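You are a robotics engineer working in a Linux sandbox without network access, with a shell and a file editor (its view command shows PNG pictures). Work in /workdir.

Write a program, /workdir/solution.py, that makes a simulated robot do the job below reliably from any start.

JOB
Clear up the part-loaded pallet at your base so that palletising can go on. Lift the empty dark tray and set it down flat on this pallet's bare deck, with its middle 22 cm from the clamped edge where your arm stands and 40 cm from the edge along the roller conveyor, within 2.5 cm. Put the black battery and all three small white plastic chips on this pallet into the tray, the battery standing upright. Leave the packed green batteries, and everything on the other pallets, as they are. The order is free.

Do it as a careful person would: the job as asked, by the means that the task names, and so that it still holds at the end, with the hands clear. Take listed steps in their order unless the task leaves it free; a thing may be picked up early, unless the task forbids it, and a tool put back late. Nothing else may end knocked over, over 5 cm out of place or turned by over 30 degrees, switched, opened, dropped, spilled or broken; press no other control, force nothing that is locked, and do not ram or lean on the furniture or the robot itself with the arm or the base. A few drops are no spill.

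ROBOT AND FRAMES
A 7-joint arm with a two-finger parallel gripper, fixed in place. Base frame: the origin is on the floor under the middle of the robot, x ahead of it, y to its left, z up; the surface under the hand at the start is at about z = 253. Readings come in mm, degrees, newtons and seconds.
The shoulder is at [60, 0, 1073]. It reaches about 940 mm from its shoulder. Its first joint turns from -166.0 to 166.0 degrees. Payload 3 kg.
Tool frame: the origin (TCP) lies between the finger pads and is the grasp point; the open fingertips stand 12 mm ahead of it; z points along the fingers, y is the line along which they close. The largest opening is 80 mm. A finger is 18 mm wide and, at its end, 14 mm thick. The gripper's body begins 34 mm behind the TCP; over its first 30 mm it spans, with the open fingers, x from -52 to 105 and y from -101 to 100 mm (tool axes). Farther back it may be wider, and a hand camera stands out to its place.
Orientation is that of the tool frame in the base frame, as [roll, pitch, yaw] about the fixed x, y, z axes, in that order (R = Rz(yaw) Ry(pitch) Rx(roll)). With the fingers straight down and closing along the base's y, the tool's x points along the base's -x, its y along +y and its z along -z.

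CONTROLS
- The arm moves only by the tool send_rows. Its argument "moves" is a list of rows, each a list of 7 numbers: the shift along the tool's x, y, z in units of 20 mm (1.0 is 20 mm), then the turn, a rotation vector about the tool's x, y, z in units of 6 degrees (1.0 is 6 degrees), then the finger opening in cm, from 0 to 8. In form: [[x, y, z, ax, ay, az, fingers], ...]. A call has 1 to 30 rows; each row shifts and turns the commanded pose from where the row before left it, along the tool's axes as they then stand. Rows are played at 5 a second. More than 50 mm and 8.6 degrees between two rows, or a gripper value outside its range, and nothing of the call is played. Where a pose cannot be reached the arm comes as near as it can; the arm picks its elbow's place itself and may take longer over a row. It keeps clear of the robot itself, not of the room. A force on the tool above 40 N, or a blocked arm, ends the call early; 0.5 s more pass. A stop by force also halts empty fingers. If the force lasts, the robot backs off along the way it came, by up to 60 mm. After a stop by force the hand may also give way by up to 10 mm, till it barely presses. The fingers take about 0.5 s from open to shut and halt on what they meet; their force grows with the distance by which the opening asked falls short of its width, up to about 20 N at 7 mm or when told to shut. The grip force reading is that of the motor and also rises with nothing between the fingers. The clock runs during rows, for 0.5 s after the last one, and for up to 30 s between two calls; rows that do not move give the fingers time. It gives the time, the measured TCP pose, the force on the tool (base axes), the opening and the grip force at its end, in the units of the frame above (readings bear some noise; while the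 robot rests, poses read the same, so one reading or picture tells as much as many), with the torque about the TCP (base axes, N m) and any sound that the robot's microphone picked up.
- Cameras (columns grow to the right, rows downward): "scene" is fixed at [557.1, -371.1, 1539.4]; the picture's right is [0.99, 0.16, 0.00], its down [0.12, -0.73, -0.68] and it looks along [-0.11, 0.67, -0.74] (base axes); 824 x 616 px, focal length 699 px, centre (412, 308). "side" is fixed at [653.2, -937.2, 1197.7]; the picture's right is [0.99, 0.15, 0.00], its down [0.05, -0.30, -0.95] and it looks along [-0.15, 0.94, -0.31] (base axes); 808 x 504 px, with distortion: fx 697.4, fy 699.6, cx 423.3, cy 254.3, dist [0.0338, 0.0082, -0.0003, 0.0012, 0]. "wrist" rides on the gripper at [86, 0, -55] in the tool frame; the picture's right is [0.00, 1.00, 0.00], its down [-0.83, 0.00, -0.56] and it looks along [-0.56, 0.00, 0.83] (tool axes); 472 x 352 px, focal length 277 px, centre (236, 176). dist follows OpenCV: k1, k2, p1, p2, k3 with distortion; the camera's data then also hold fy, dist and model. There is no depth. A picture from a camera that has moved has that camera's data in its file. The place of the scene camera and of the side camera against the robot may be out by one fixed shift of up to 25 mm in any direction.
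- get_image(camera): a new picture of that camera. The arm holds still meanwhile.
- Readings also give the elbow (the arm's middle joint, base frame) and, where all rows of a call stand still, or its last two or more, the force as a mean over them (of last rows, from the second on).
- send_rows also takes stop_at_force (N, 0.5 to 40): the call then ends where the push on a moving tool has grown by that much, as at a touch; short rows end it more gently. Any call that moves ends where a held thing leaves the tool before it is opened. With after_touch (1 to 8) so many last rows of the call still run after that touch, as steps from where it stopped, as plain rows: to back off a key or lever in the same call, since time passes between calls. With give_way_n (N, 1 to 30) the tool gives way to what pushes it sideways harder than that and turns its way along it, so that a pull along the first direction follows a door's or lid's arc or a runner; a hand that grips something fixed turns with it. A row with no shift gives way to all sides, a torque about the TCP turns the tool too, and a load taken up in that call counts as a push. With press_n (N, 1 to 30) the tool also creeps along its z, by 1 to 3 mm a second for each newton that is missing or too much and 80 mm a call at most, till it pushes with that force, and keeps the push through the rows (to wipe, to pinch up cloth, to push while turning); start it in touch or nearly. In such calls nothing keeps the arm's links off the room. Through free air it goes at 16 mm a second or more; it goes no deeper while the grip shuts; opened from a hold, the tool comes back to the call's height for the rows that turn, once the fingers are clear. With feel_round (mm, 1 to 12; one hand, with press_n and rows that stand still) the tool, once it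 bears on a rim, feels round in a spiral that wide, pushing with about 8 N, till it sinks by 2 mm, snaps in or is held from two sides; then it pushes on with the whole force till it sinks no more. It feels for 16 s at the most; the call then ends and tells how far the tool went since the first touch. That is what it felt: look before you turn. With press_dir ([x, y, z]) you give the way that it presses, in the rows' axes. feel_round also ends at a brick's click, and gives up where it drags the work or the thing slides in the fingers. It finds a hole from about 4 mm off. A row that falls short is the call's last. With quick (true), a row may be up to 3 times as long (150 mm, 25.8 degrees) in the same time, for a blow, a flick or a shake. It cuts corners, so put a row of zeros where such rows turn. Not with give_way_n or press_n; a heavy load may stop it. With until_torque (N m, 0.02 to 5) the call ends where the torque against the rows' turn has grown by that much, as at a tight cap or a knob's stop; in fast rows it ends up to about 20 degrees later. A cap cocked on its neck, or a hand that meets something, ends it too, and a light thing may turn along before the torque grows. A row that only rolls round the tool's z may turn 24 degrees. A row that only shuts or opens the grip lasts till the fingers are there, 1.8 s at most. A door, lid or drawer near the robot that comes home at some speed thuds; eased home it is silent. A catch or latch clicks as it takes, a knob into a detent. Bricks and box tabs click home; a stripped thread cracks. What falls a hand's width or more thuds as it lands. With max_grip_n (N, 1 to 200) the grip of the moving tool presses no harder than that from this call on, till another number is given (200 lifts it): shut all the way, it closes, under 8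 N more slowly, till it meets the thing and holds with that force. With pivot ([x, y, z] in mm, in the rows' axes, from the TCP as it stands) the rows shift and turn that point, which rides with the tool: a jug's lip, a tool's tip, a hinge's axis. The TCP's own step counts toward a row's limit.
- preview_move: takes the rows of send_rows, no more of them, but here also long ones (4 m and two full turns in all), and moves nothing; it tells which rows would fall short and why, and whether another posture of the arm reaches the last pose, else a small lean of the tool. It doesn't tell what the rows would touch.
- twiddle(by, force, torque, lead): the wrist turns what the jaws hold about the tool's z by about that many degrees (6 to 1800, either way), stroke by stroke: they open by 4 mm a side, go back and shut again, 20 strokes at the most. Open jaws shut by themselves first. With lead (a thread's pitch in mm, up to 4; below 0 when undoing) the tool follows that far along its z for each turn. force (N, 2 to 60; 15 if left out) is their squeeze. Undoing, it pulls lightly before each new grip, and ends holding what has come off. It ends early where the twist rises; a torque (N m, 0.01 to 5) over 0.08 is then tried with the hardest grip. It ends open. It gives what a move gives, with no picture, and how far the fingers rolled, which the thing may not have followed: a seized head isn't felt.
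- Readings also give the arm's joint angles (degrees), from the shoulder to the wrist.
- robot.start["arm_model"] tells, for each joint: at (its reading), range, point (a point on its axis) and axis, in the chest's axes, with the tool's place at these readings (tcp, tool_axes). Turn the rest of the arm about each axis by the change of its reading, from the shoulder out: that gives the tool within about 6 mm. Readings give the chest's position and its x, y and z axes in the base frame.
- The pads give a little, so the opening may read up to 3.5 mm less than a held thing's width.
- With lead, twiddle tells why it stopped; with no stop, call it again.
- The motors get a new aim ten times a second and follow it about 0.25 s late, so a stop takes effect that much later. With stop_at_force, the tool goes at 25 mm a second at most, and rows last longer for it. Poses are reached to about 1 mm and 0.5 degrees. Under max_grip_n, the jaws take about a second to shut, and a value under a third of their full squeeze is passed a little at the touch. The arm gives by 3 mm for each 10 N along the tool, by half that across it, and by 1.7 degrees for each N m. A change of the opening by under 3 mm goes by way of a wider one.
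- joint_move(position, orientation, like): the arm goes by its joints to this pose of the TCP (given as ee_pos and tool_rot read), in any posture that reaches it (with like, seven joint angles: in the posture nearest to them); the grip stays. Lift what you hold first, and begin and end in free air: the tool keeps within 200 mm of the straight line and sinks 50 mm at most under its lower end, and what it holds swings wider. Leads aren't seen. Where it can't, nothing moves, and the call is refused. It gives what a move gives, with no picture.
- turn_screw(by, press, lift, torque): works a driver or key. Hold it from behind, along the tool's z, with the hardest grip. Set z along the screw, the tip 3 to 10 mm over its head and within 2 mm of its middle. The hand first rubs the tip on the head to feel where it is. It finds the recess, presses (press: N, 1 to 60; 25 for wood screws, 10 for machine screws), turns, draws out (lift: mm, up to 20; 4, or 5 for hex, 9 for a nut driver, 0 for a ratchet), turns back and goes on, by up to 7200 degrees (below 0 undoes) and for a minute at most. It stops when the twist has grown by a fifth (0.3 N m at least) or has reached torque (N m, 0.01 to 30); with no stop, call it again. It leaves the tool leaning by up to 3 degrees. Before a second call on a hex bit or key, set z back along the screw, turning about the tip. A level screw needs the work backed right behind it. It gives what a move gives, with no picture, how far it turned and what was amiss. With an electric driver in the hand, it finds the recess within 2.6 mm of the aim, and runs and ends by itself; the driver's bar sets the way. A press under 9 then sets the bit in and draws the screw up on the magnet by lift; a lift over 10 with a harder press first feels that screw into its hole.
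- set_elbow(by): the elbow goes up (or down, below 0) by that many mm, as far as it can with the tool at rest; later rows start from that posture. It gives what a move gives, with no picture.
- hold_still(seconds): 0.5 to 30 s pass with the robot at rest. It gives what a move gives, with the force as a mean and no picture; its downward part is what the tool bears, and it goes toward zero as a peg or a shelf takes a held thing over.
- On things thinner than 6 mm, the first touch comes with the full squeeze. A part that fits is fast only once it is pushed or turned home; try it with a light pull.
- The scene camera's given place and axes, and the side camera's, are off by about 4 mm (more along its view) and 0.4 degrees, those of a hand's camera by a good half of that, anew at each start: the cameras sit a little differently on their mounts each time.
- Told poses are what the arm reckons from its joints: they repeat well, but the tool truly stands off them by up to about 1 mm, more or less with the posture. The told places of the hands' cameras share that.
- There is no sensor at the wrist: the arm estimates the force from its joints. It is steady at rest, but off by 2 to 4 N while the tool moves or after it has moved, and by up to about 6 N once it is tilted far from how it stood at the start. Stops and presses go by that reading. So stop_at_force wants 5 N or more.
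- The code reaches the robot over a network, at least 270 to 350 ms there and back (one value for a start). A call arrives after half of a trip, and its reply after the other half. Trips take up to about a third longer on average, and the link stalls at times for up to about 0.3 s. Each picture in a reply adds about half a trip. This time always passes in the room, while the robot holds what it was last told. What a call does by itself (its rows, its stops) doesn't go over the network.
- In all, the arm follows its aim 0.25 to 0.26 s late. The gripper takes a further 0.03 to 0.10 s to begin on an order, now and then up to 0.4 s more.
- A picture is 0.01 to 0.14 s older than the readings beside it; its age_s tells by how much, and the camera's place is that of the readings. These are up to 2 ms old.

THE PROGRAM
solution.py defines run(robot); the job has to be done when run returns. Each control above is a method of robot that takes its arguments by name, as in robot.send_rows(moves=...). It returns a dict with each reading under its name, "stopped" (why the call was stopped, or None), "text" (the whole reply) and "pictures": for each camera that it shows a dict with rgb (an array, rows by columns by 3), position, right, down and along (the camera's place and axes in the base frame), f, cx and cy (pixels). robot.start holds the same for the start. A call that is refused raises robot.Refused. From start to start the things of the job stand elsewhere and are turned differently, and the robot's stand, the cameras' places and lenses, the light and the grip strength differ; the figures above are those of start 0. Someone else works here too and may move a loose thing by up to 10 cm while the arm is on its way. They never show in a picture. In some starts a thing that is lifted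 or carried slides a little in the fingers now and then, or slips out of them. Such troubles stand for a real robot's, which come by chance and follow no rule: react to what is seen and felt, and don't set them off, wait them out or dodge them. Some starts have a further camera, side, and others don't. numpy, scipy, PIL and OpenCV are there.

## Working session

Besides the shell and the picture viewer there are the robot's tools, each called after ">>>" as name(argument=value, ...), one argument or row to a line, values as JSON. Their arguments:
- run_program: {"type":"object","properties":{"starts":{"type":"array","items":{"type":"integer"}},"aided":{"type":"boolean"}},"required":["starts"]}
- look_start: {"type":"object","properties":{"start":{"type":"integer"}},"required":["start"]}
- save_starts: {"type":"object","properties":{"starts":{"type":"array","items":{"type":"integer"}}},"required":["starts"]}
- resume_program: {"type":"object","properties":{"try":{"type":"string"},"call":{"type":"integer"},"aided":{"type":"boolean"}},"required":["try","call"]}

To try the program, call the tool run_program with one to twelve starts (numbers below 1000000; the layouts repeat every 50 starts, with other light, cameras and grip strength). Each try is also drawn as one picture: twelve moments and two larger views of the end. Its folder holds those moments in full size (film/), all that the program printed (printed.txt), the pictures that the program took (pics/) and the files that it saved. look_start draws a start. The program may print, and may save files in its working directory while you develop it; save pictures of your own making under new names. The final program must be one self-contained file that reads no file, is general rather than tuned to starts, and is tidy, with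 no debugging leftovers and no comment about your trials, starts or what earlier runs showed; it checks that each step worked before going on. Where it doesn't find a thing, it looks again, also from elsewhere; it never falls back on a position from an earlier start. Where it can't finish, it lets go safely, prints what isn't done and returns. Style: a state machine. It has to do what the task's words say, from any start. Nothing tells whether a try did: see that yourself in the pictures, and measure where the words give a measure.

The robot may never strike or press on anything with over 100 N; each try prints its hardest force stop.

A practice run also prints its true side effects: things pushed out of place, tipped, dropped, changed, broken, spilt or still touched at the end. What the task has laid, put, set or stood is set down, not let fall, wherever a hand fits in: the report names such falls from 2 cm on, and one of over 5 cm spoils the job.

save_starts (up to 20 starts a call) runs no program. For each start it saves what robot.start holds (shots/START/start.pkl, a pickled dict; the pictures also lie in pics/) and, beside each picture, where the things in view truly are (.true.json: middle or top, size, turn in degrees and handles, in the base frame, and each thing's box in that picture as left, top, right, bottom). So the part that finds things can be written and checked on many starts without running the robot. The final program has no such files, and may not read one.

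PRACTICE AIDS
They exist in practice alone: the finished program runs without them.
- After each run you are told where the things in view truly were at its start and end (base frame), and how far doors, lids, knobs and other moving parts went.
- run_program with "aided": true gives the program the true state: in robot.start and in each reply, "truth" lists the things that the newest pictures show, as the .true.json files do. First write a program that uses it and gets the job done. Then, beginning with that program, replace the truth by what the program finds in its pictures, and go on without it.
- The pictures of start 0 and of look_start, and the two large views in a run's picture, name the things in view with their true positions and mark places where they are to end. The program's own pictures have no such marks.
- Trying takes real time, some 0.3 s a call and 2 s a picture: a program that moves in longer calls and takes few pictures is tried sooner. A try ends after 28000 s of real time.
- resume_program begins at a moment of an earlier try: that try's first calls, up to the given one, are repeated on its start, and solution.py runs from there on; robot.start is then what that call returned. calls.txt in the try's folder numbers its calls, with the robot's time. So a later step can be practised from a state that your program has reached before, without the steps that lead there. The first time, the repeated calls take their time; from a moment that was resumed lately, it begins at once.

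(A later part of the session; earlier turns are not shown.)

View /workdir/pics/m0.png

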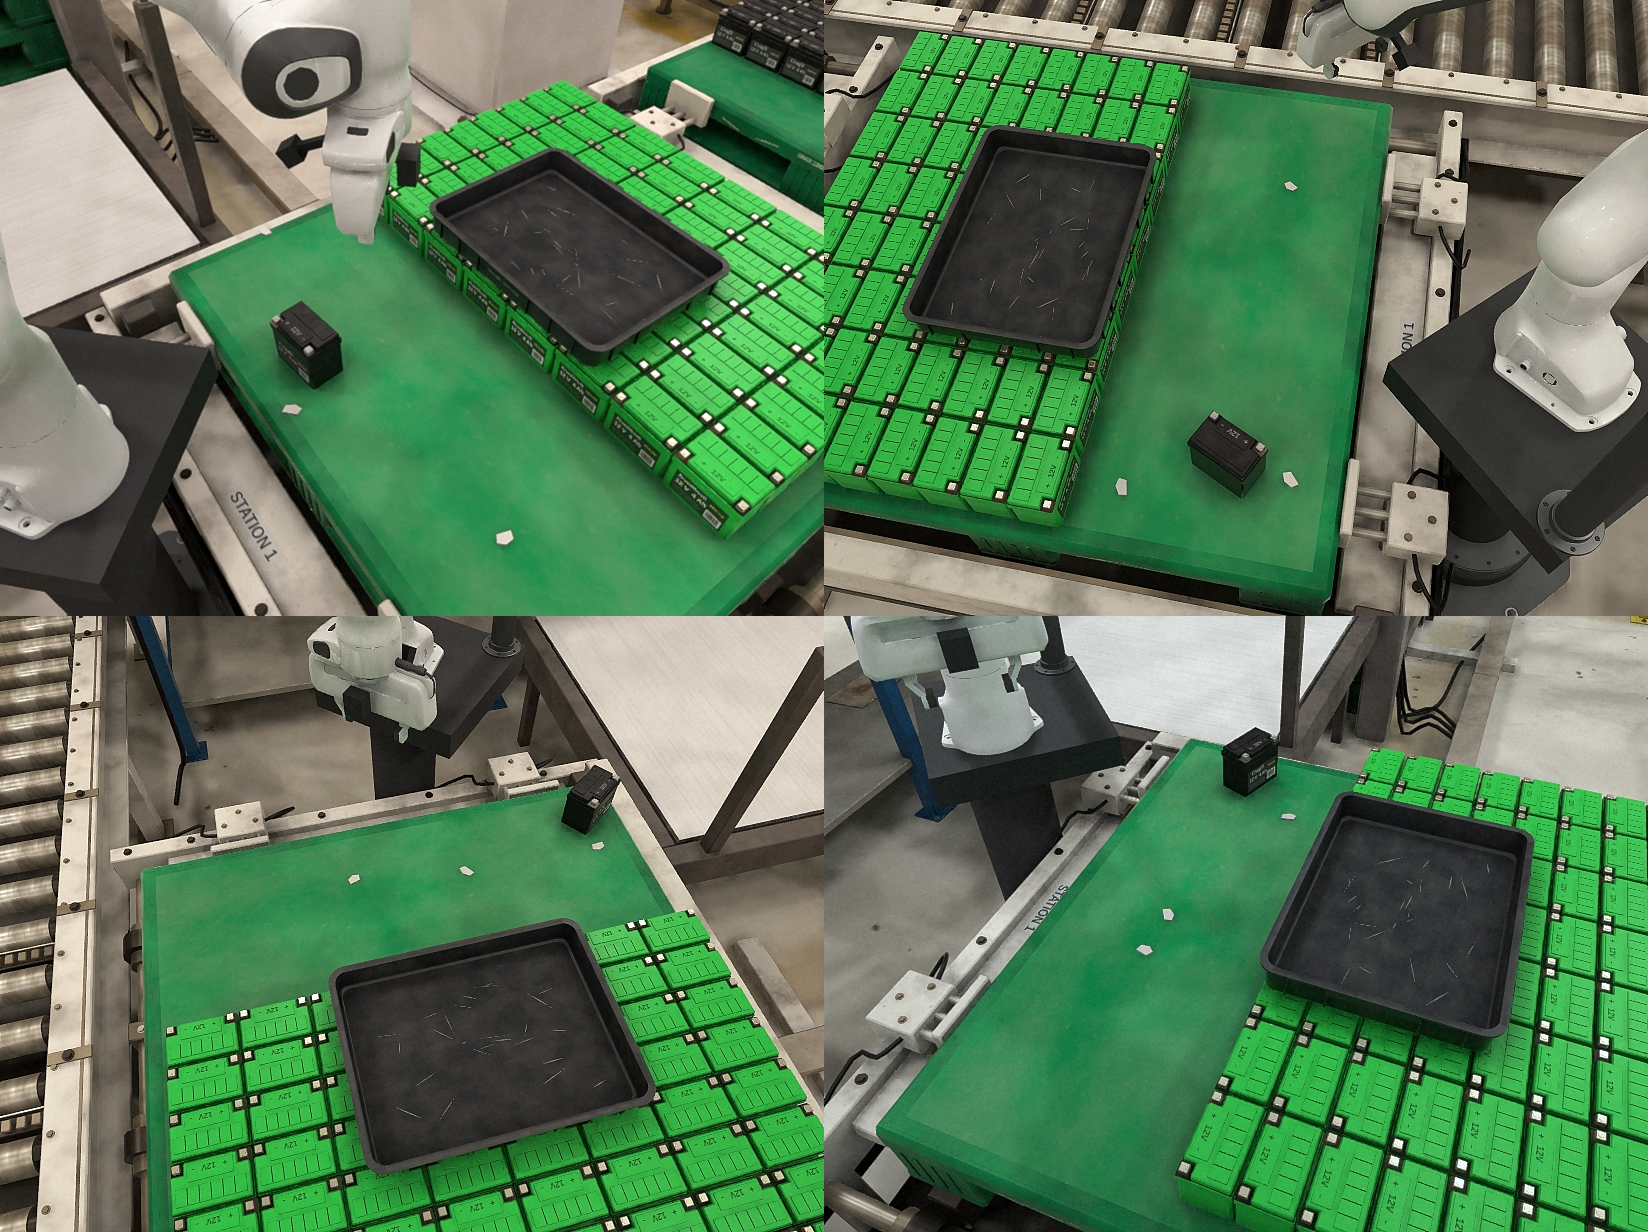

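View /workdir/pics/m4.png

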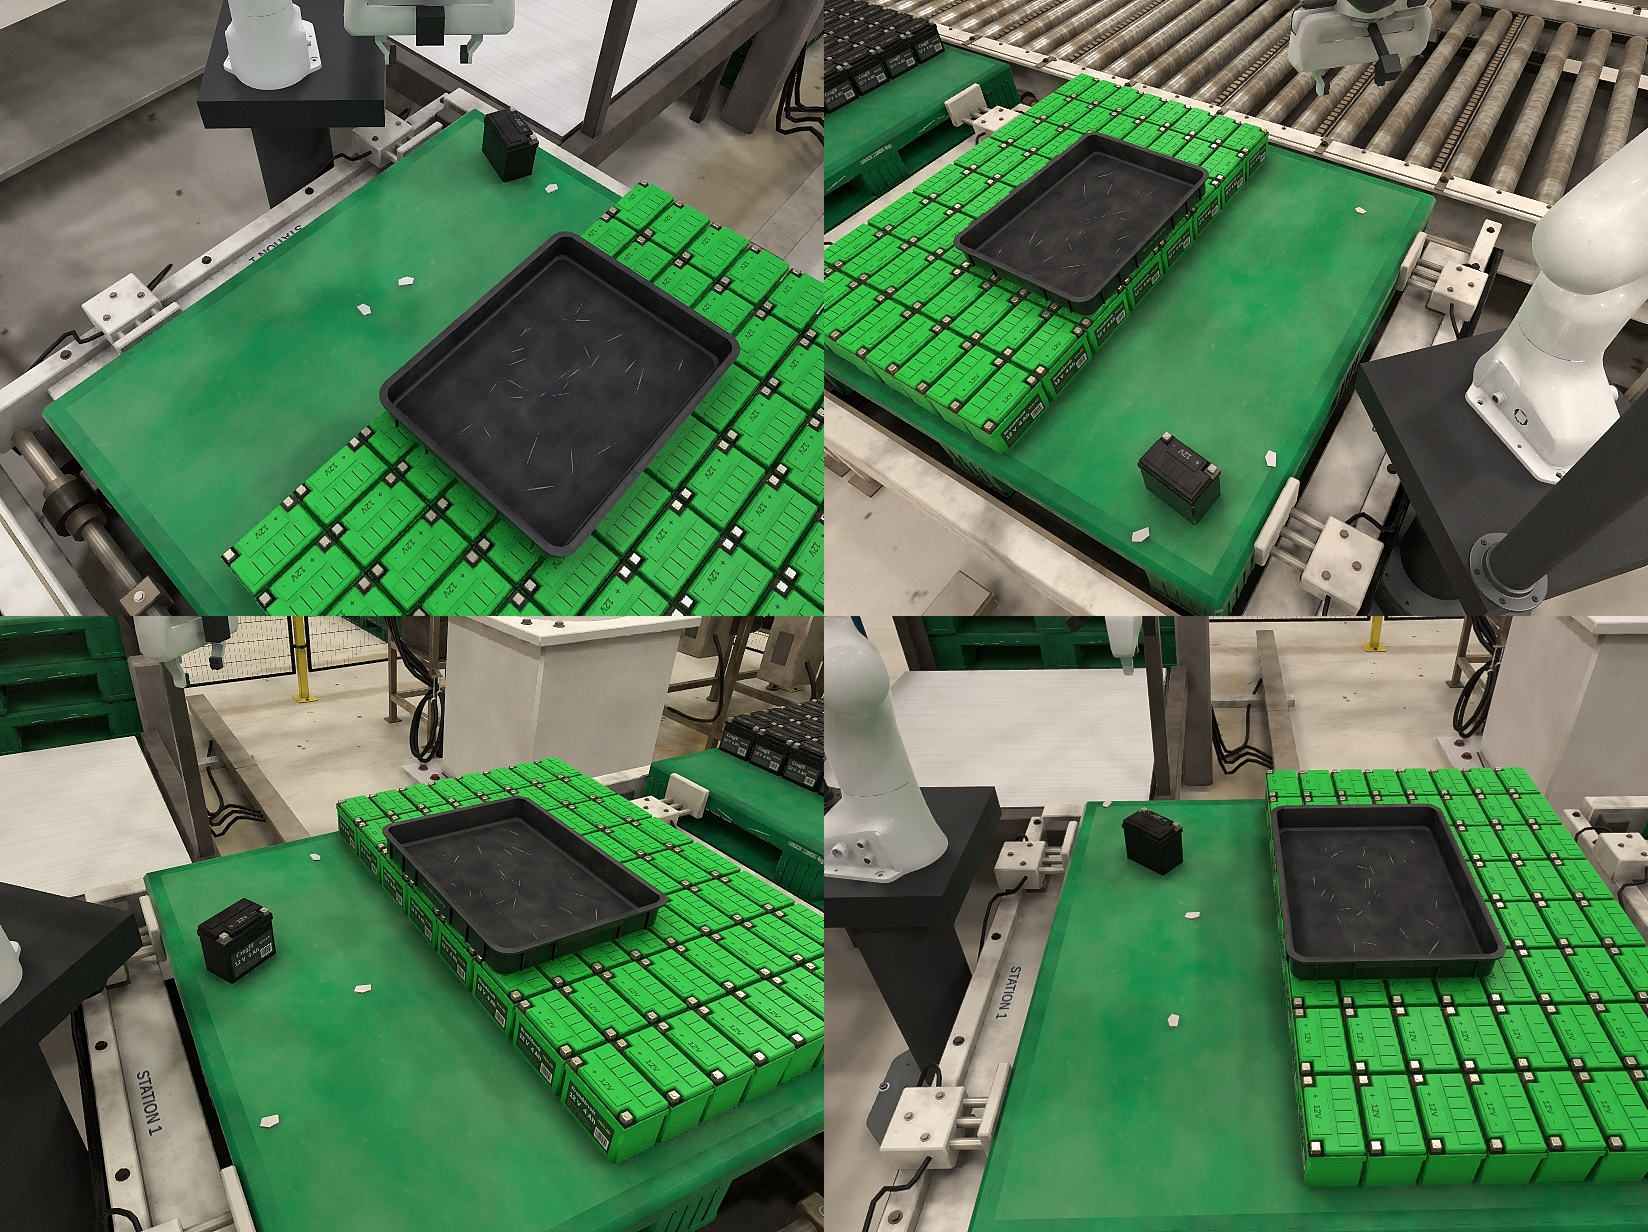

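View /workdir/pics/m8.png

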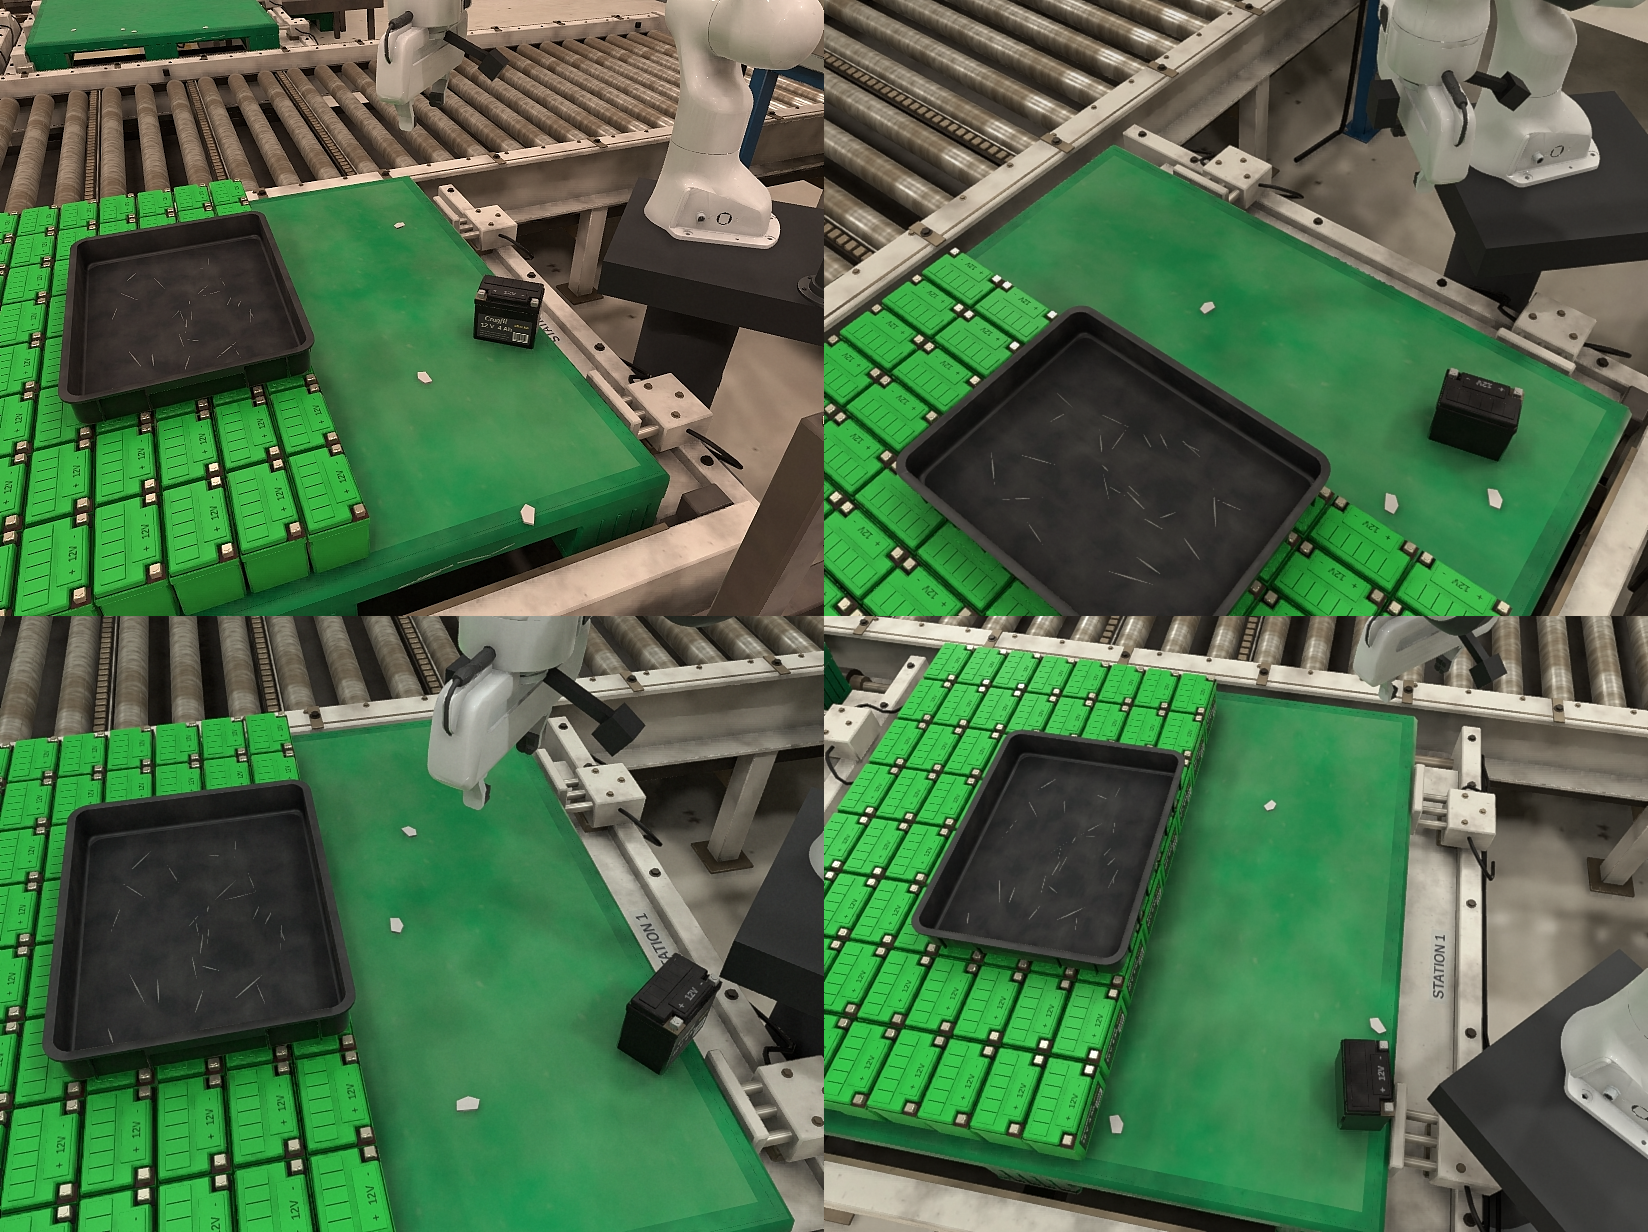

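View /workdir/pics/m16.png

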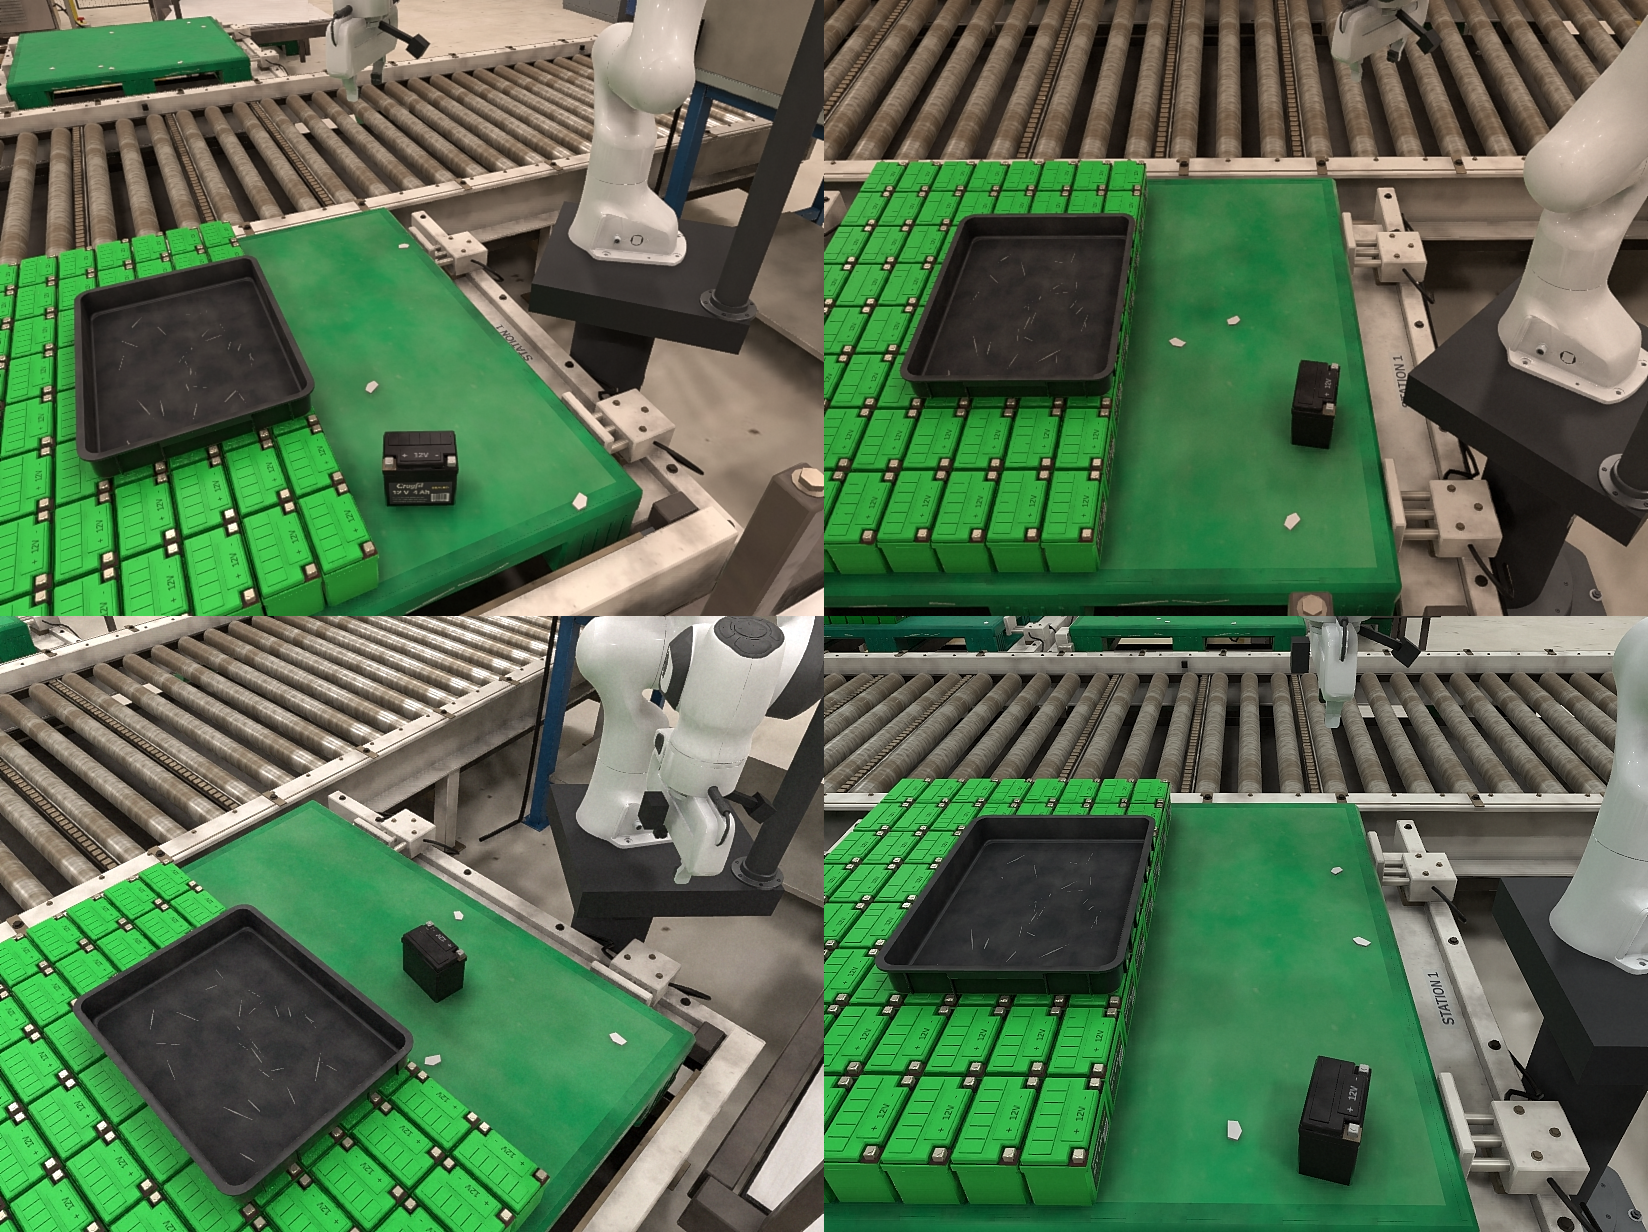

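>>> save_starts(
  starts=[20,21,22,23,24,25,26,27,28,29,30,31,32,33,34,35,36,37],
)

```text
shots/20: start.pkl, pics/000_scene.true.json, pics/000_wrist.true.json, pics/000_side.true.json
shots/21: start.pkl, pics/000_scene.true.json, pics/000_wrist.true.json, pics/000_side.true.json
shots/22: start.pkl, pics/000_scene.true.json, pics/000_wrist.true.json, pics/000_side.true.json
shots/23: start.pkl, pics/000_scene.true.json, pics/000_wrist.true.json, pics/000_side.true.json
shots/24: start.pkl, pics/000_scene.true.json, pics/000_wrist.true.json, pics/000_side.true.json
shots/25: start.pkl, pics/000_scene.true.json, pics/000_wrist.true.json, pics/000_side.true.json
shots/26: start.pkl, pics/000_scene.true.json, pics/000_wrist.true.json, pics/000_side.true.json
shots/27: start.pkl, pics/000_scene.true.json, pics/000_wrist.true.json, pics/000_side.true.json
shots/28: start.pkl, pics/000_scene.true.json, pics/000_wrist.true.json, pics/000_side.true.json
shots/29: start.pkl, pics/000_scene.true.json, pics/000_wrist.true.json, pics/000_side.true.json
shots/30: start.pkl, pics/000_scene.true.json, pics/000_wrist.true.json, pics/000_side.true.json
shots/31: start.pkl, pics/000_scene.true.json, pics/000_wrist.true.json, pics/000_side.true.json
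shots/32: start.pkl, pics/000_scene.true.json, pics/000_wrist.true.json, pics/000_side.true.json
shots/33: start.pkl, pics/000_scene.true.json, pics/000_wrist.true.json, pics/000_side.true.json
shots/34: start.pkl, pics/000_scene.true.json, pics/000_wrist.true.json, pics/000_side.true.json
shots/35: start.pkl, pics/000_scene.true.json, pics/000_wrist.true.json, pics/000_side.true.json
shots/36: start.pkl, pics/000_scene.true.json, pics/000_wrist.true.json, pics/000_side.true.json
shots/37: start.pkl, pics/000_scene.true.json, pics/000_wrist.true.json, pics/000_side.true.json
```

```bash
mkdir -p /workdir/dev; cd /workdir; cat > dev/truth.py <<'E'
import json, pickle, numpy as np, glob, os
def things(s):
    out={}
    L=[]
    for f in sorted(glob.glob(f'/workdir/shots/{s}/pics/*.true.json')):
        for th in json.load(open(f))['things']:
            key=(th['name'],tuple(th.get('centre',th.get('top',[]))))
            if key not in out: out[key]=th
    return list(out.values())
def frame(ths):
    p=[t for t in ths if t['name']=='near left pallet'][0]
    a=np.radians(p['yaw']); eu=-np.array([np.cos(a),np.sin(a)]); ev=np.array([-np.sin(a),np.cos(a)])
    o=np.array(p['top'][:2])-496*eu-190*ev
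    return o,eu,ev,p['yaw']
if __name__=='__main__':
  for s in range(38):
    ths=things(s); o,eu,ev,yaw=frame(ths)
    d=pickle.load(open(f'/workdir/shots/{s}/start.pkl','rb'))
    uv=lambda c:(int(round((np.array(c[:2])-o)@eu)),int(round((np.array(c[:2])-o)@ev)))
    r=f'{s:2d} yaw {yaw} base{uv([0,0])} {len(d["pictures"])}cams '
    for t in ths:
        if t['name']=='dark tray': r+=f"T{uv(t['centre'])}{t['yaw']-yaw:.0f} z{t['centre'][2]:.0f} "
        if t['name']=='battery': r+=f"B{uv(t['centre'])}{(t['yaw']-yaw+90)%180-90:.0f} t{t['tilt']} "
        if t['name']=='plastic chip': r+=f"c{uv(t['centre'])} "
    print(r, set(t['name'] for t in ths)-{'dark tray','battery','plastic chip','near left pallet','light green battery'})
E
python3 dev/truth.py
```

```text
 0 yaw -45.0 base(630, -300) 3cams T(529, 560)0 z730 c(584, 42) c(234, 172) c(984, 201) B(649, 111)7 t0  set()
 1 yaw -45.0 base(630, -300) 3cams T(529, 560)0 z730 c(891, 337) c(258, 174) c(832, 86) B(827, 183)64 t0  set()
 2 yaw -45.0 base(630, -350) 3cams T(531, 560)0 z730 c(630, 176) c(410, 138) c(910, 182) B(920, 93)36 t0  set()
 3 yaw -45.0 base(730, -300) 3cams T(531, 560)0 z730 c(478, 196) c(395, 195) c(799, 299) B(883, 188)-20 t0  set()
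 4 yaw -45.0 base(730, -300) 3cams T(530, 561)0 z730 c(560, 230) c(470, 223) c(910, 270) B(906, 163)66 t0  set()
 5 yaw -45.0 base(580, -300) 3cams T(531, 560)0 z730 c(769, 39) c(138, 136) c(967, 149) B(881, 132)82 t0  set()
 6 yaw -45.0 base(630, -300) 3cams T(530, 561)0 z730 c(482, 261) c(301, 56) c(897, 331) B(633, 108)-62 t0  set()
 7 yaw -90.0 base(630, -300) 3cams T(530, 560)0 z730 c(581, 256) c(333, 233) c(971, 55) B(756, 177)50 t0  {'pallet clamp'}
 8 yaw -45.0 base(630, -350) 3cams T(531, 560)0 z730 c(705, 240) c(237, 114) c(982, 211) B(648, 70)53 t0  set()
 9 yaw -45.0 base(680, -301) 3cams T(530, 559)0 z730 c(897, 253) c(398, 221) c(793, 340) B(823, 183)15 t0  set()
10 yaw -45.0 base(681, -300) 3cams T(531, 560)0 z730 c(500, 316) c(310, 256) c(791, 294) B(748, 44)-55 t0  set()
11 yaw -45.0 base(780, -300) 3cams T(530, 561)0 z730 c(698, 33) c(299, 260) c(914, 379) B(809, 52)8 t0  set()
12 yaw -45.0 base(681, -300) 3cams T(531, 560)0 z730 c(753, 320) c(355, 160) c(955, 263) B(821, 181)-29 t0  set()
13 yaw -90.0 base(630, -300) 3cams T(530, 560)0 z730 c(640, 150) c(378, 23) c(909, 225) B(785, 326)-81 t0  set()
14 yaw -45.0 base(681, -300) 3cams T(531, 560)0 z730 c(816, 313) c(140, 182) c(770, 239) B(763, 87)22 t0  set()
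15 yaw -45.0 base(680, -301) 3cams T(530, 559)0 z730 c(531, 76) c(316, 150) c(915, 336) B(785, 239)60 t0  set()
16 yaw -45.0 base(580, -300) 3cams T(531, 560)0 z730 c(628, 287) c(217, 45) c(972, 103) B(855, 300)67 t0  set()
17 yaw -45.0 base(680, -301) 3cams T(530, 559)0 z730 c(526, 324) c(471, 225) c(891, 143) B(709, 99)-10 t0  set()
18 yaw -45.0 base(680, -301) 3cams T(530, 559)0 z730 c(714, 348) c(524, 68) c(903, 107) B(596, 221)-9 t0  {'pallet clamp'}
19 yaw -90.0 base(630, -300) 3cams T(530, 560)0 z730 c(507, 62) c(290, 79) c(872, 261) B(888, 148)-15 t0  set()
20 yaw -45.0 base(681, -300) 3cams T(531, 560)0 z730 c(603, 224) c(416, 226) c(892, 228) B(863, 294)5 t0  set()
21 yaw -45.0 base(630, -300) 3cams T(530, 561)0 z730 c(779, 193) c(424, 58) c(906, 122) B(702, 111)-15 t0  set()
22 yaw -90.0 base(680, -300) 3cams T(530, 560)0 z730 c(570, 157) c(298, 114) c(905, 88) B(675, 129)56 t0  set()
23 yaw -45.0 base(680, -350) 3cams T(529, 560)0 z730 c(487, 172) c(399, 58) c(941, 180) B(771, 208)86 t0  set()
24 yaw -45.0 base(630, -300) 3cams T(530, 561)0 z730 c(555, 310) c(469, 129) c(845, 277) B(649, 168)-18 t0  set()
25 yaw -45.0 base(630, -350) 3cams T(531, 560)0 z730 c(627, 358) c(183, 228) c(975, 74) B(791, 283)13 t0  set()
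26 yaw -45.0 base(680, -301) 3cams T(530, 559)0 z730 c(575, 114) c(293, 73) c(965, 148) B(838, 172)-50 t0  set()
27 yaw -45.0 base(630, -300) 3cams T(530, 561)0 z730 c(663, 259) c(444, 183) c(743, 341) B(889, 155)23 t0  set()
28 yaw -45.0 base(680, -301) 3cams T(530, 559)0 z730 c(582, 350) c(159, 123) c(790, 241) B(804, 341)24 t0  {'pallet clamp'}
29 yaw -90.0 base(630, -300) 3cams T(530, 560)0 z730 c(631, 208) c(256, 160) c(929, 176) B(854, 300)36 t0  set()
30 yaw -45.0 base(630, -300) 3cams T(530, 561)0 z730 c(657, 115) c(275, 51) c(880, 274) B(814, 169)-43 t0  set()
31 yaw -45.0 base(681, -300) 3cams T(531, 560)0 z730 c(792, 235) c(452, 138) c(982, 356) B(679, 168)44 t0  set()
32 yaw -45.0 base(730, -300) 3cams T(531, 560)0 z730 c(521, 90) c(347, 250) c(958, 362) B(611, 183)38 t0  set()
33 yaw -45.0 base(680, -350) 3cams T(531, 560)0 z730 c(863, 27) c(486, 54) c(842, 338) B(637, 276)68 t0  {'pallet clamp'}
34 yaw -90.0 base(630, -300) 3cams T(530, 560)0 z730 c(524, 197) c(99, 66) c(981, 278) B(790, 101)-28 t0  set()
35 yaw -90.0 base(630, -300) 3cams T(530, 560)0 z730 c(873, 127) c(178, 96) c(773, 158) B(632, 131)53 t0  set()
36 yaw -45.0 base(680, -301) 3cams T(530, 559)0 z730 c(832, 359) c(399, 39) c(781, 128) B(608, 149)85 t0  set()
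37 yaw -90.0 base(630, -300) 3cams T(530, 560)0 z730 c(705, 246) c(349, 287) c(978, 257) B(754, 45)0 t0  set()
```

```bash
cd /workdir; cat > dev/geo.py <<'E'
import numpy as np, cv2
def project(cam,P):
    P=np.asarray(P,float); d=P-np.asarray(cam['position'],float)
    x=d@np.asarray(cam['right']); y=d@np.asarray(cam['down']); z=d@np.asarray(cam['along'])
    a=x/z;b=y/z
    if cam.get('dist') is not None:
        k1,k2,p1,p2,k3=cam['dist']; r2=a*a+b*b; g=1+k1*r2+k2*r2*r2+k3*r2**3
        a,b=a*g+2*p1*a*b+p2*(r2+2*a*a), b*g+p1*(r2+2*b*b)+2*p2*a*b
    return np.stack([cam['f']*a+cam['cx'],cam.get('fy',cam['f'])*b+cam['cy']],-1),z
def ortho(cam,o,eu,ev,z,ur,vr,res):
    u=np.arange(ur[0],ur[1],res); v=np.arange(vr[0],vr[1],res)
    U,V=np.meshgrid(u,v)
    P=np.concatenate([o+U[...,None]*eu+V[...,None]*ev,np.full(U.shape+(1,),z)],-1)
    px,d=project(cam,P); px[d<10]=-100
    return cv2.remap(cam['rgb'],px[...,0].astype(np.float32)-.5,px[...,1].astype(np.float32)-.5,cv2.INTER_LINEAR)
E
cat > dev/o1.py <<'E'
import sys; sys.path.insert(0,'/workdir/dev')
from geo import *; from truth import *
ims=[]
for s in [4,2,17,18]:
    d=pickle.load(open(f'/workdir/shots/{s}/start.pkl','rb')); o,eu,ev,yaw=frame(things(s))
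    im=ortho(d['pictures']['scene'],o,eu,ev,620,(-200,1400),(-500,700),2).copy()
    for u in range(-200,1400,100): cv2.line(im,((u+200)//2,0),((u+200)//2,599),(255,0,0) if u in(0,1000) else (255,255,0),1)
    for v in range(-500,700,100): cv2.line(im,(0,(v+500)//2),(799,(v+500)//2),(255,0,0) if v==0 else (255,255,0),1)
    ims.append(im)
cv2.imwrite('/workdir/pics/o1.png',np.vstack([np.hstack(ims[:2]),np.hstack(ims[2:])])[...,::-1])
E
python3 dev/o1.py
```

```text
(no output)
```

View /workdir/pics/o1.png

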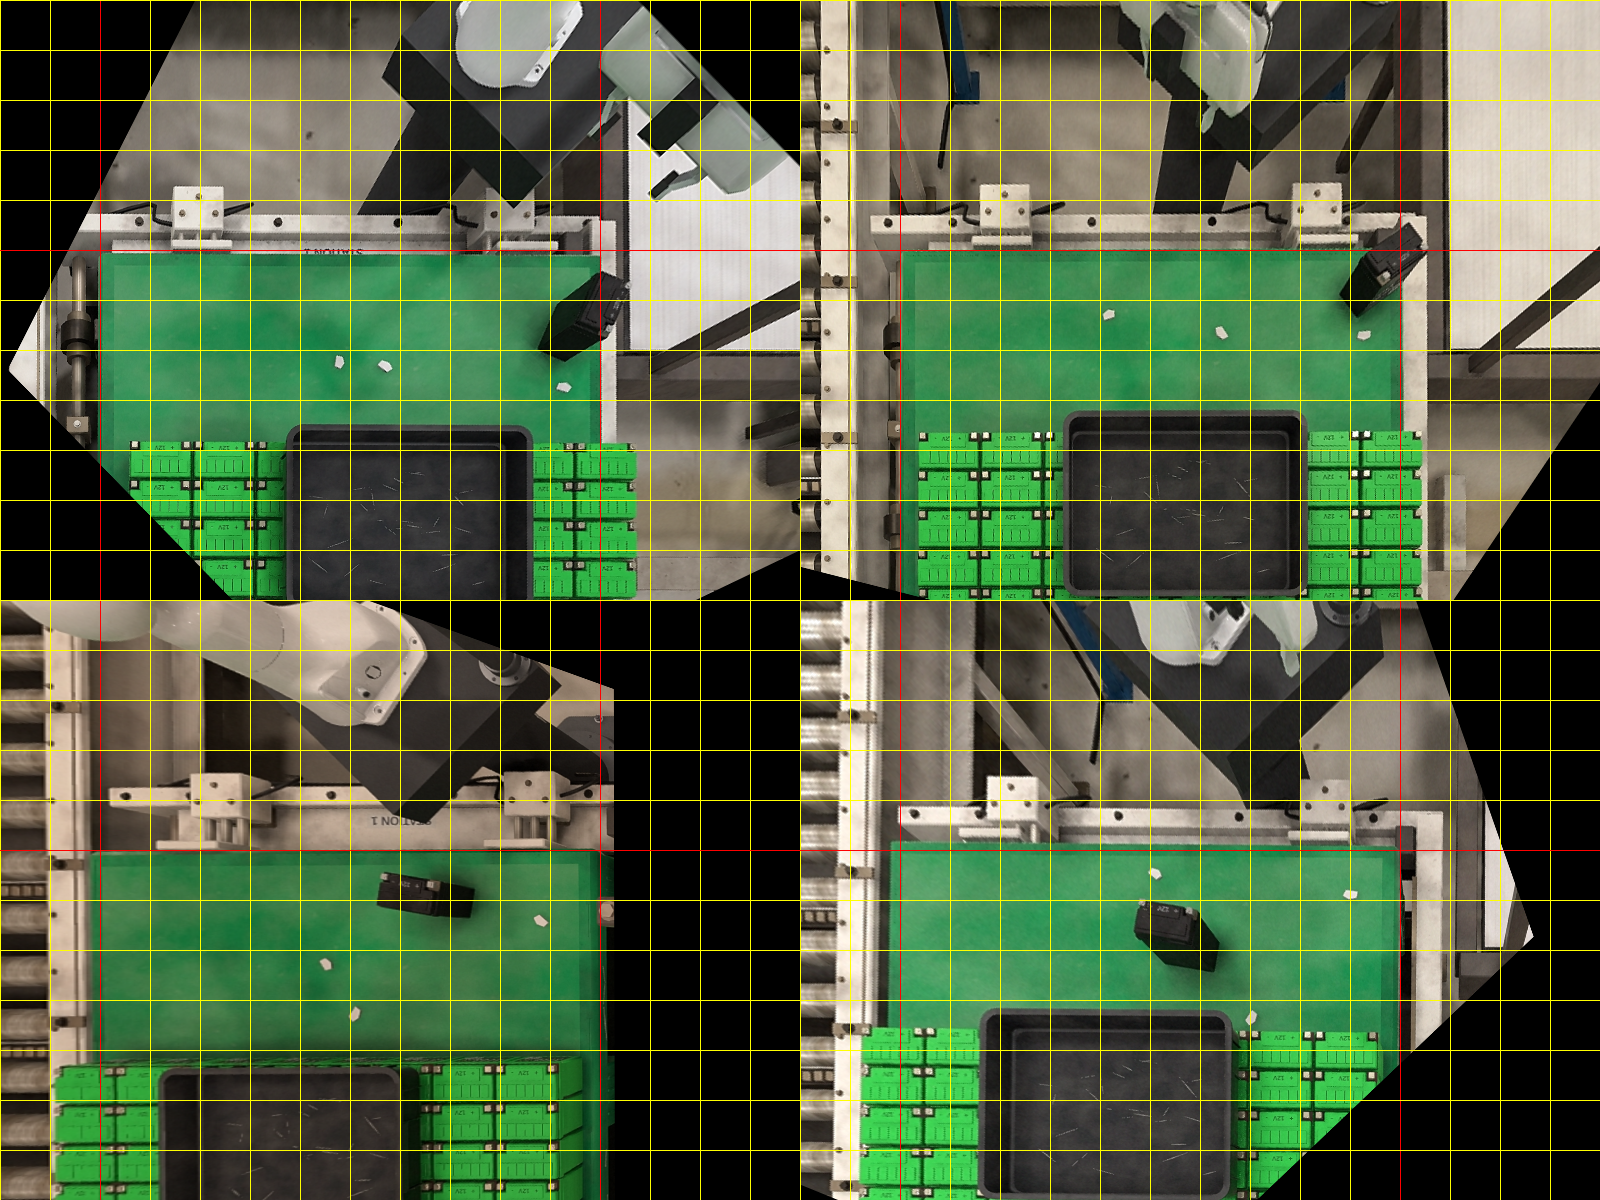

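```bash
cd /workdir; cat > dev/base.py <<'E'
import pickle, time
import numpy as np, cv2
from scipy.spatial.transform import Rotation as Rot

def rz(a): return Rot.from_euler('z',a,degrees=True).as_matrix()
def ry(a): return Rot.from_euler('y',a,degrees=True).as_matrix()
def rx(a): return Rot.from_euler('x',a,degrees=True).as_matrix()
DOWN=np.diag([-1.,1,-1])
def hand(heading,lean=0.,roll=0.):
    "lean>0: fingers point forward along heading"
    return rz(heading)@rx(roll)@ry(-lean)@DOWN
class Arm:
    def __init__(s,robot):
        s.robot=robot; s.take(robot.start); s.grip=8.0 if s.width>70 else 0.; s.n=0
    def take(s,r):
        s.r=r; s.p=np.array(r['ee_pos'],float); s.R=Rot.from_euler('xyz',r['tool_rot'],degrees=True).as_matrix(); s.width=r['gripper_width']
        return r
    def show(s,tag=''):
        r=s.r
        print(tag,'t',r['clock'],'p',r['ee_pos'],r['tool_rot'],'F',r['force'],'T',r['wrist_torque'],'w',r['gripper_width'],r['finger_force'],'q',r.get('joint angles'),r['stopped'],list(r.get('pictures',{})))
    def go(s,p,R=None,grip=None,step=40,turn=7,hold=0,**kw):
        R=s.R if R is None else R
        if grip is not None: s.grip=grip/10
        p=np.array(p,float); rv=Rot.from_matrix(s.R.T@R).as_rotvec(degrees=True)
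        n=max(1,int(np.ceil(max(np.linalg.norm(p-s.p)/step,np.linalg.norm(rv)/turn))))
        rows=[];Rc=s.R.copy();d=(p-s.p)/n
        for i in range(n):
            rows.append([*(Rc.T@d/20),*(rv/n/6),s.grip]); Rc=Rc@Rot.from_rotvec(rv/n,degrees=True).as_matrix()
        rows+=[[0,0,0,0,0,0,s.grip]]*hold
        rows=[[float(x) for x in r] for r in rows]
        for k in range(0,len(rows),30):
            s.take(s.robot.send_rows(moves=rows[k:k+30],**kw))
            if s.r['stopped']: break
        return s.r
    def pic(s,cam='wrist',name=None):
        r=s.robot.get_image(camera=cam); s.n+=1
        pickle.dump({'pic':r['pictures'][cam],'truth':r.get('truth'),'p':s.p,'R':s.R},open(f'{name or s.n}_{cam}.pkl','wb'))
        return r
class Pal:
    def __init__(s,truth):
        p=[t for t in truth if t['name']=='near left pallet'][0]
        s.yaw=p['yaw']+90; s.R=rz(s.yaw); s.o=np.array([*p['top'][:2],0.])-s.R@[190,496,0]
    def b(s,x,y,z): return s.o+s.R@[x,y,z]
    def l(s,p): return s.R.T@(np.array(p)-s.o)
E
cat > dev/e1.py <<'E'
def run(robot):
    a=Arm(robot); tr=robot.start['truth']; print(type(tr), tr)
    if isinstance(tr,dict): tr=tr['things']
    P=Pal(tr); H=lambda h,l=0,r=0: hand(P.yaw+h,l,r)
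    print([m for m in dir(robot) if not m.startswith('_')])
    a.go(P.b(150,300,1080),H(0,-20)); a.show(); print(a.r['text']); print(a.r.keys()); r=a.pic(); print(r['text'], r.keys())
    a.go(P.b(150,750,1080),H(0,-20)); a.show(); a.pic()
    a.go(P.b(300,530,1000),H(0,0)); a.show(); a.pic()
    a.go(P.b(360,530,790),H(0,0)); a.show(); a.pic()
    a.go(P.b(300,530,720),H(0,35)); a.show(); a.pic(); a.pic('scene'); a.pic('side')
    a.go(P.b(330,530,850),H(0,0)); a.show()
    a.go(P.b(410,400,800),H(-80,0)); a.show(); a.pic()
    a.go(P.b(250,600,1000),H(-80,0)); a.show()
    a.go(P.b(250,750,1000),H(80,10)); a.show(); a.pic(); a.pic('scene'); a.pic('side')
    a.go(P.b(200,650,1000),H(170,0)); a.show(); a.pic()
E
cat dev/base.py dev/e1.py > solution.py
```

```text
(no output)
```

>>> run_program(
  starts=[0],
  aided=true,
)

```text
start 0: the program ran to its end; ended at 36 s after 22 calls; force stops 0; side effects: none; picture: runs/003_start0/film.png
truly, at the start (base frame, mm): dark tray middle [679.0, 537.0, 730.0], turned -45.0 degrees; near left pallet top [441.0, 252.0, 620.0], turned -45.0 degrees; plastic chip middle [274.0, 209.0, 622.0], turned 5.0 degrees; plastic chip middle [614.0, 54.0, 622.0], turned -145.0 degrees; plastic chip middle [104.0, 605.0, 622.0], turned 151.0 degrees; battery middle [277.0, 304.0, 667.0], turned -38.0 degrees; light green battery middle [566.0, 484.0, 662.0], turned -45.0 degrees; light green battery middle [647.0, 403.0, 662.0], turned -45.0 degrees
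truly, at the end (base frame, mm): dark tray middle [679.0, 537.0, 730.0], turned -45.0 degrees; near left pallet top [441.0, 252.0, 620.0], turned -45.0 degrees; plastic chip middle [274.0, 209.0, 622.0], turned 5.0 degrees; plastic chip middle [614.0, 54.0, 622.0], turned -145.0 degrees; plastic chip middle [104.0, 605.0, 622.0], turned 151.0 degrees; battery middle [277.0, 304.0, 667.0], turned -38.0 degrees; light green battery middle [485.0, 565.0, 662.0], turned -45.0 degrees; light green battery middle [566.0, 484.0, 662.0], turned -45.0 degrees; light green battery middle [404.0, 646.0, 662.0], turned -45.0 degrees
ght green battery', 'centre': [647.0, 403.0, 662.0], 'size': [112.0, 69.0, 85.0], 'yaw': -45.0, 'tilt': 0, 'foot_top_z': [620.0, 705.0]}]
['Refused', 'start']
 t 2.3 p [551.2, 84.8, 1079.6] [179.6, -20.0, -134.6] F [-2.5, -0.2, 0.1] T [-0.02, -0.13, 0.16] w 80.1 0.0 q [27.1, 1.7, -13.5, 113.1, -9.8, 82.7, -29.1] None []
clock: 2.3
ee_pos: [551.2, 84.8, 1079.6]
tool_rot: [179.6, -20.0, -134.6]
force: [-2.5, -0.2, 0.1]
wrist_torque: [-0.02, -0.13, 0.16]
gripper_width: 80.1
finger_force: 0.0
joint angles: [27.1, 1.7, -13.5, 113.1, -9.8, 82.7, -29.1]
elbow: [148.0, 24.0, 1387.0]
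joints allow a turn about the tool's z of: [140.0, -180.0]
chest position: [0.0, 0.1, 1072.9]
chest axes: [[1.0, 0.0, 0.0], [0.0, 1.0, 0.0], [0.0, 0.0, 1.0]]
dict_keys(['stopped', 'text', 'clock', 'ee_pos', 'tool_rot', 'force', 'wrist_torque', 'gripper_width', 'finger_force', 'joint angles', 'elbow', "joints allow a turn about the tool's z of", 'chest position', 'chest axes', 'truth', 'pictures'])
taken dict_keys(['stopped', 'text', 'taken', 'truth', 'pictures'])
 t 6.2 p [234.0, 405.3, 1077.4] [-179.5, -20.1, -135.6] F [-0.9, -0.9, -0.7] T [0.0, -0.1, 0.09] w 80.1 0.1 q [48.2, -7.1, 15.2, 123.0, 7.7, 83.2, 16.3] None []
 t 8.8 p [495.8, 354.1, 1000.1] [179.7, 0.2, -134.6] F [-1.3, 1.0, 0.3] T [-0.26, 0.06, -0.1] w 80.1 0.1 q [34.7, 6.7, 4.4, 121.1, -0.3, 52.0, -6.2] None []
 t 11.4 p [537.2, 395.3, 789.9] [180.0, 0.0, -135.2] F [-0.3, 0.2, -0.9] T [-0.2, 0.07, -0.06] w 80.1 0.0 q [39.3, 36.9, 0.3, 110.6, -0.4, 32.5, -4.9] None []
 t 15.2 p [495.1, 354.3, 720.3] [-179.7, 34.9, -134.9] F [0.3, 0.5, 1.1] T [-0.01, 0.21, 0.03] w 80.1 0.2 q [88.0, 54.1, -41.1, 120.2, 139.5, 27.5, -111.6] None []
 t 18.5 p [515.6, 375.1, 849.7] [179.8, -0.2, -135.0] F [0.6, 0.8, -0.7] T [-0.12, 0.01, -0.05] w 80.1 0.1 q [91.9, 43.0, -55.0, 115.3, 48.5, 48.5, -36.4] None []
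 t 21.7 p [664.6, 339.9, 801.4] [180.0, 0.3, 145.0] F [-1.2, -0.2, -0.3] T [0.02, -0.01, 0.2] w 80.1 0.0 q [72.2, 66.2, -56.7, 87.5, 60.8, 60.8, 34.6] None []
 t 24.8 p [409.6, 366.6, 999.8] [179.5, 0.0, 145.1] F [0.2, 0.4, -1.7] T [-0.17, 0.0, -0.15] w 80.1 0.1 q [135.1, 41.4, -96.0, 129.1, 46.8, 64.9, 48.1] None []
 t 30.2 p [305.1, 474.4, 1000.3] [179.9, 9.9, -55.0] F [0.6, 0.0, -0.1] T [-0.18, 0.16, -0.06] w 80.1 0.2 q [142.1, 6.1, -82.2, 129.5, 20.7, 47.3, -78.6] None []
 t 35.0 p [338.6, 367.9, 999.4] [-179.8, 0.2, 34.9] F [-1.2, 1.8, -0.4] T [-0.26, -0.1, 0.12] w 80.1 0.1 q [124.0, -26.1, -69.3, 139.0, -29.9, 54.8, -139.8] None []
```

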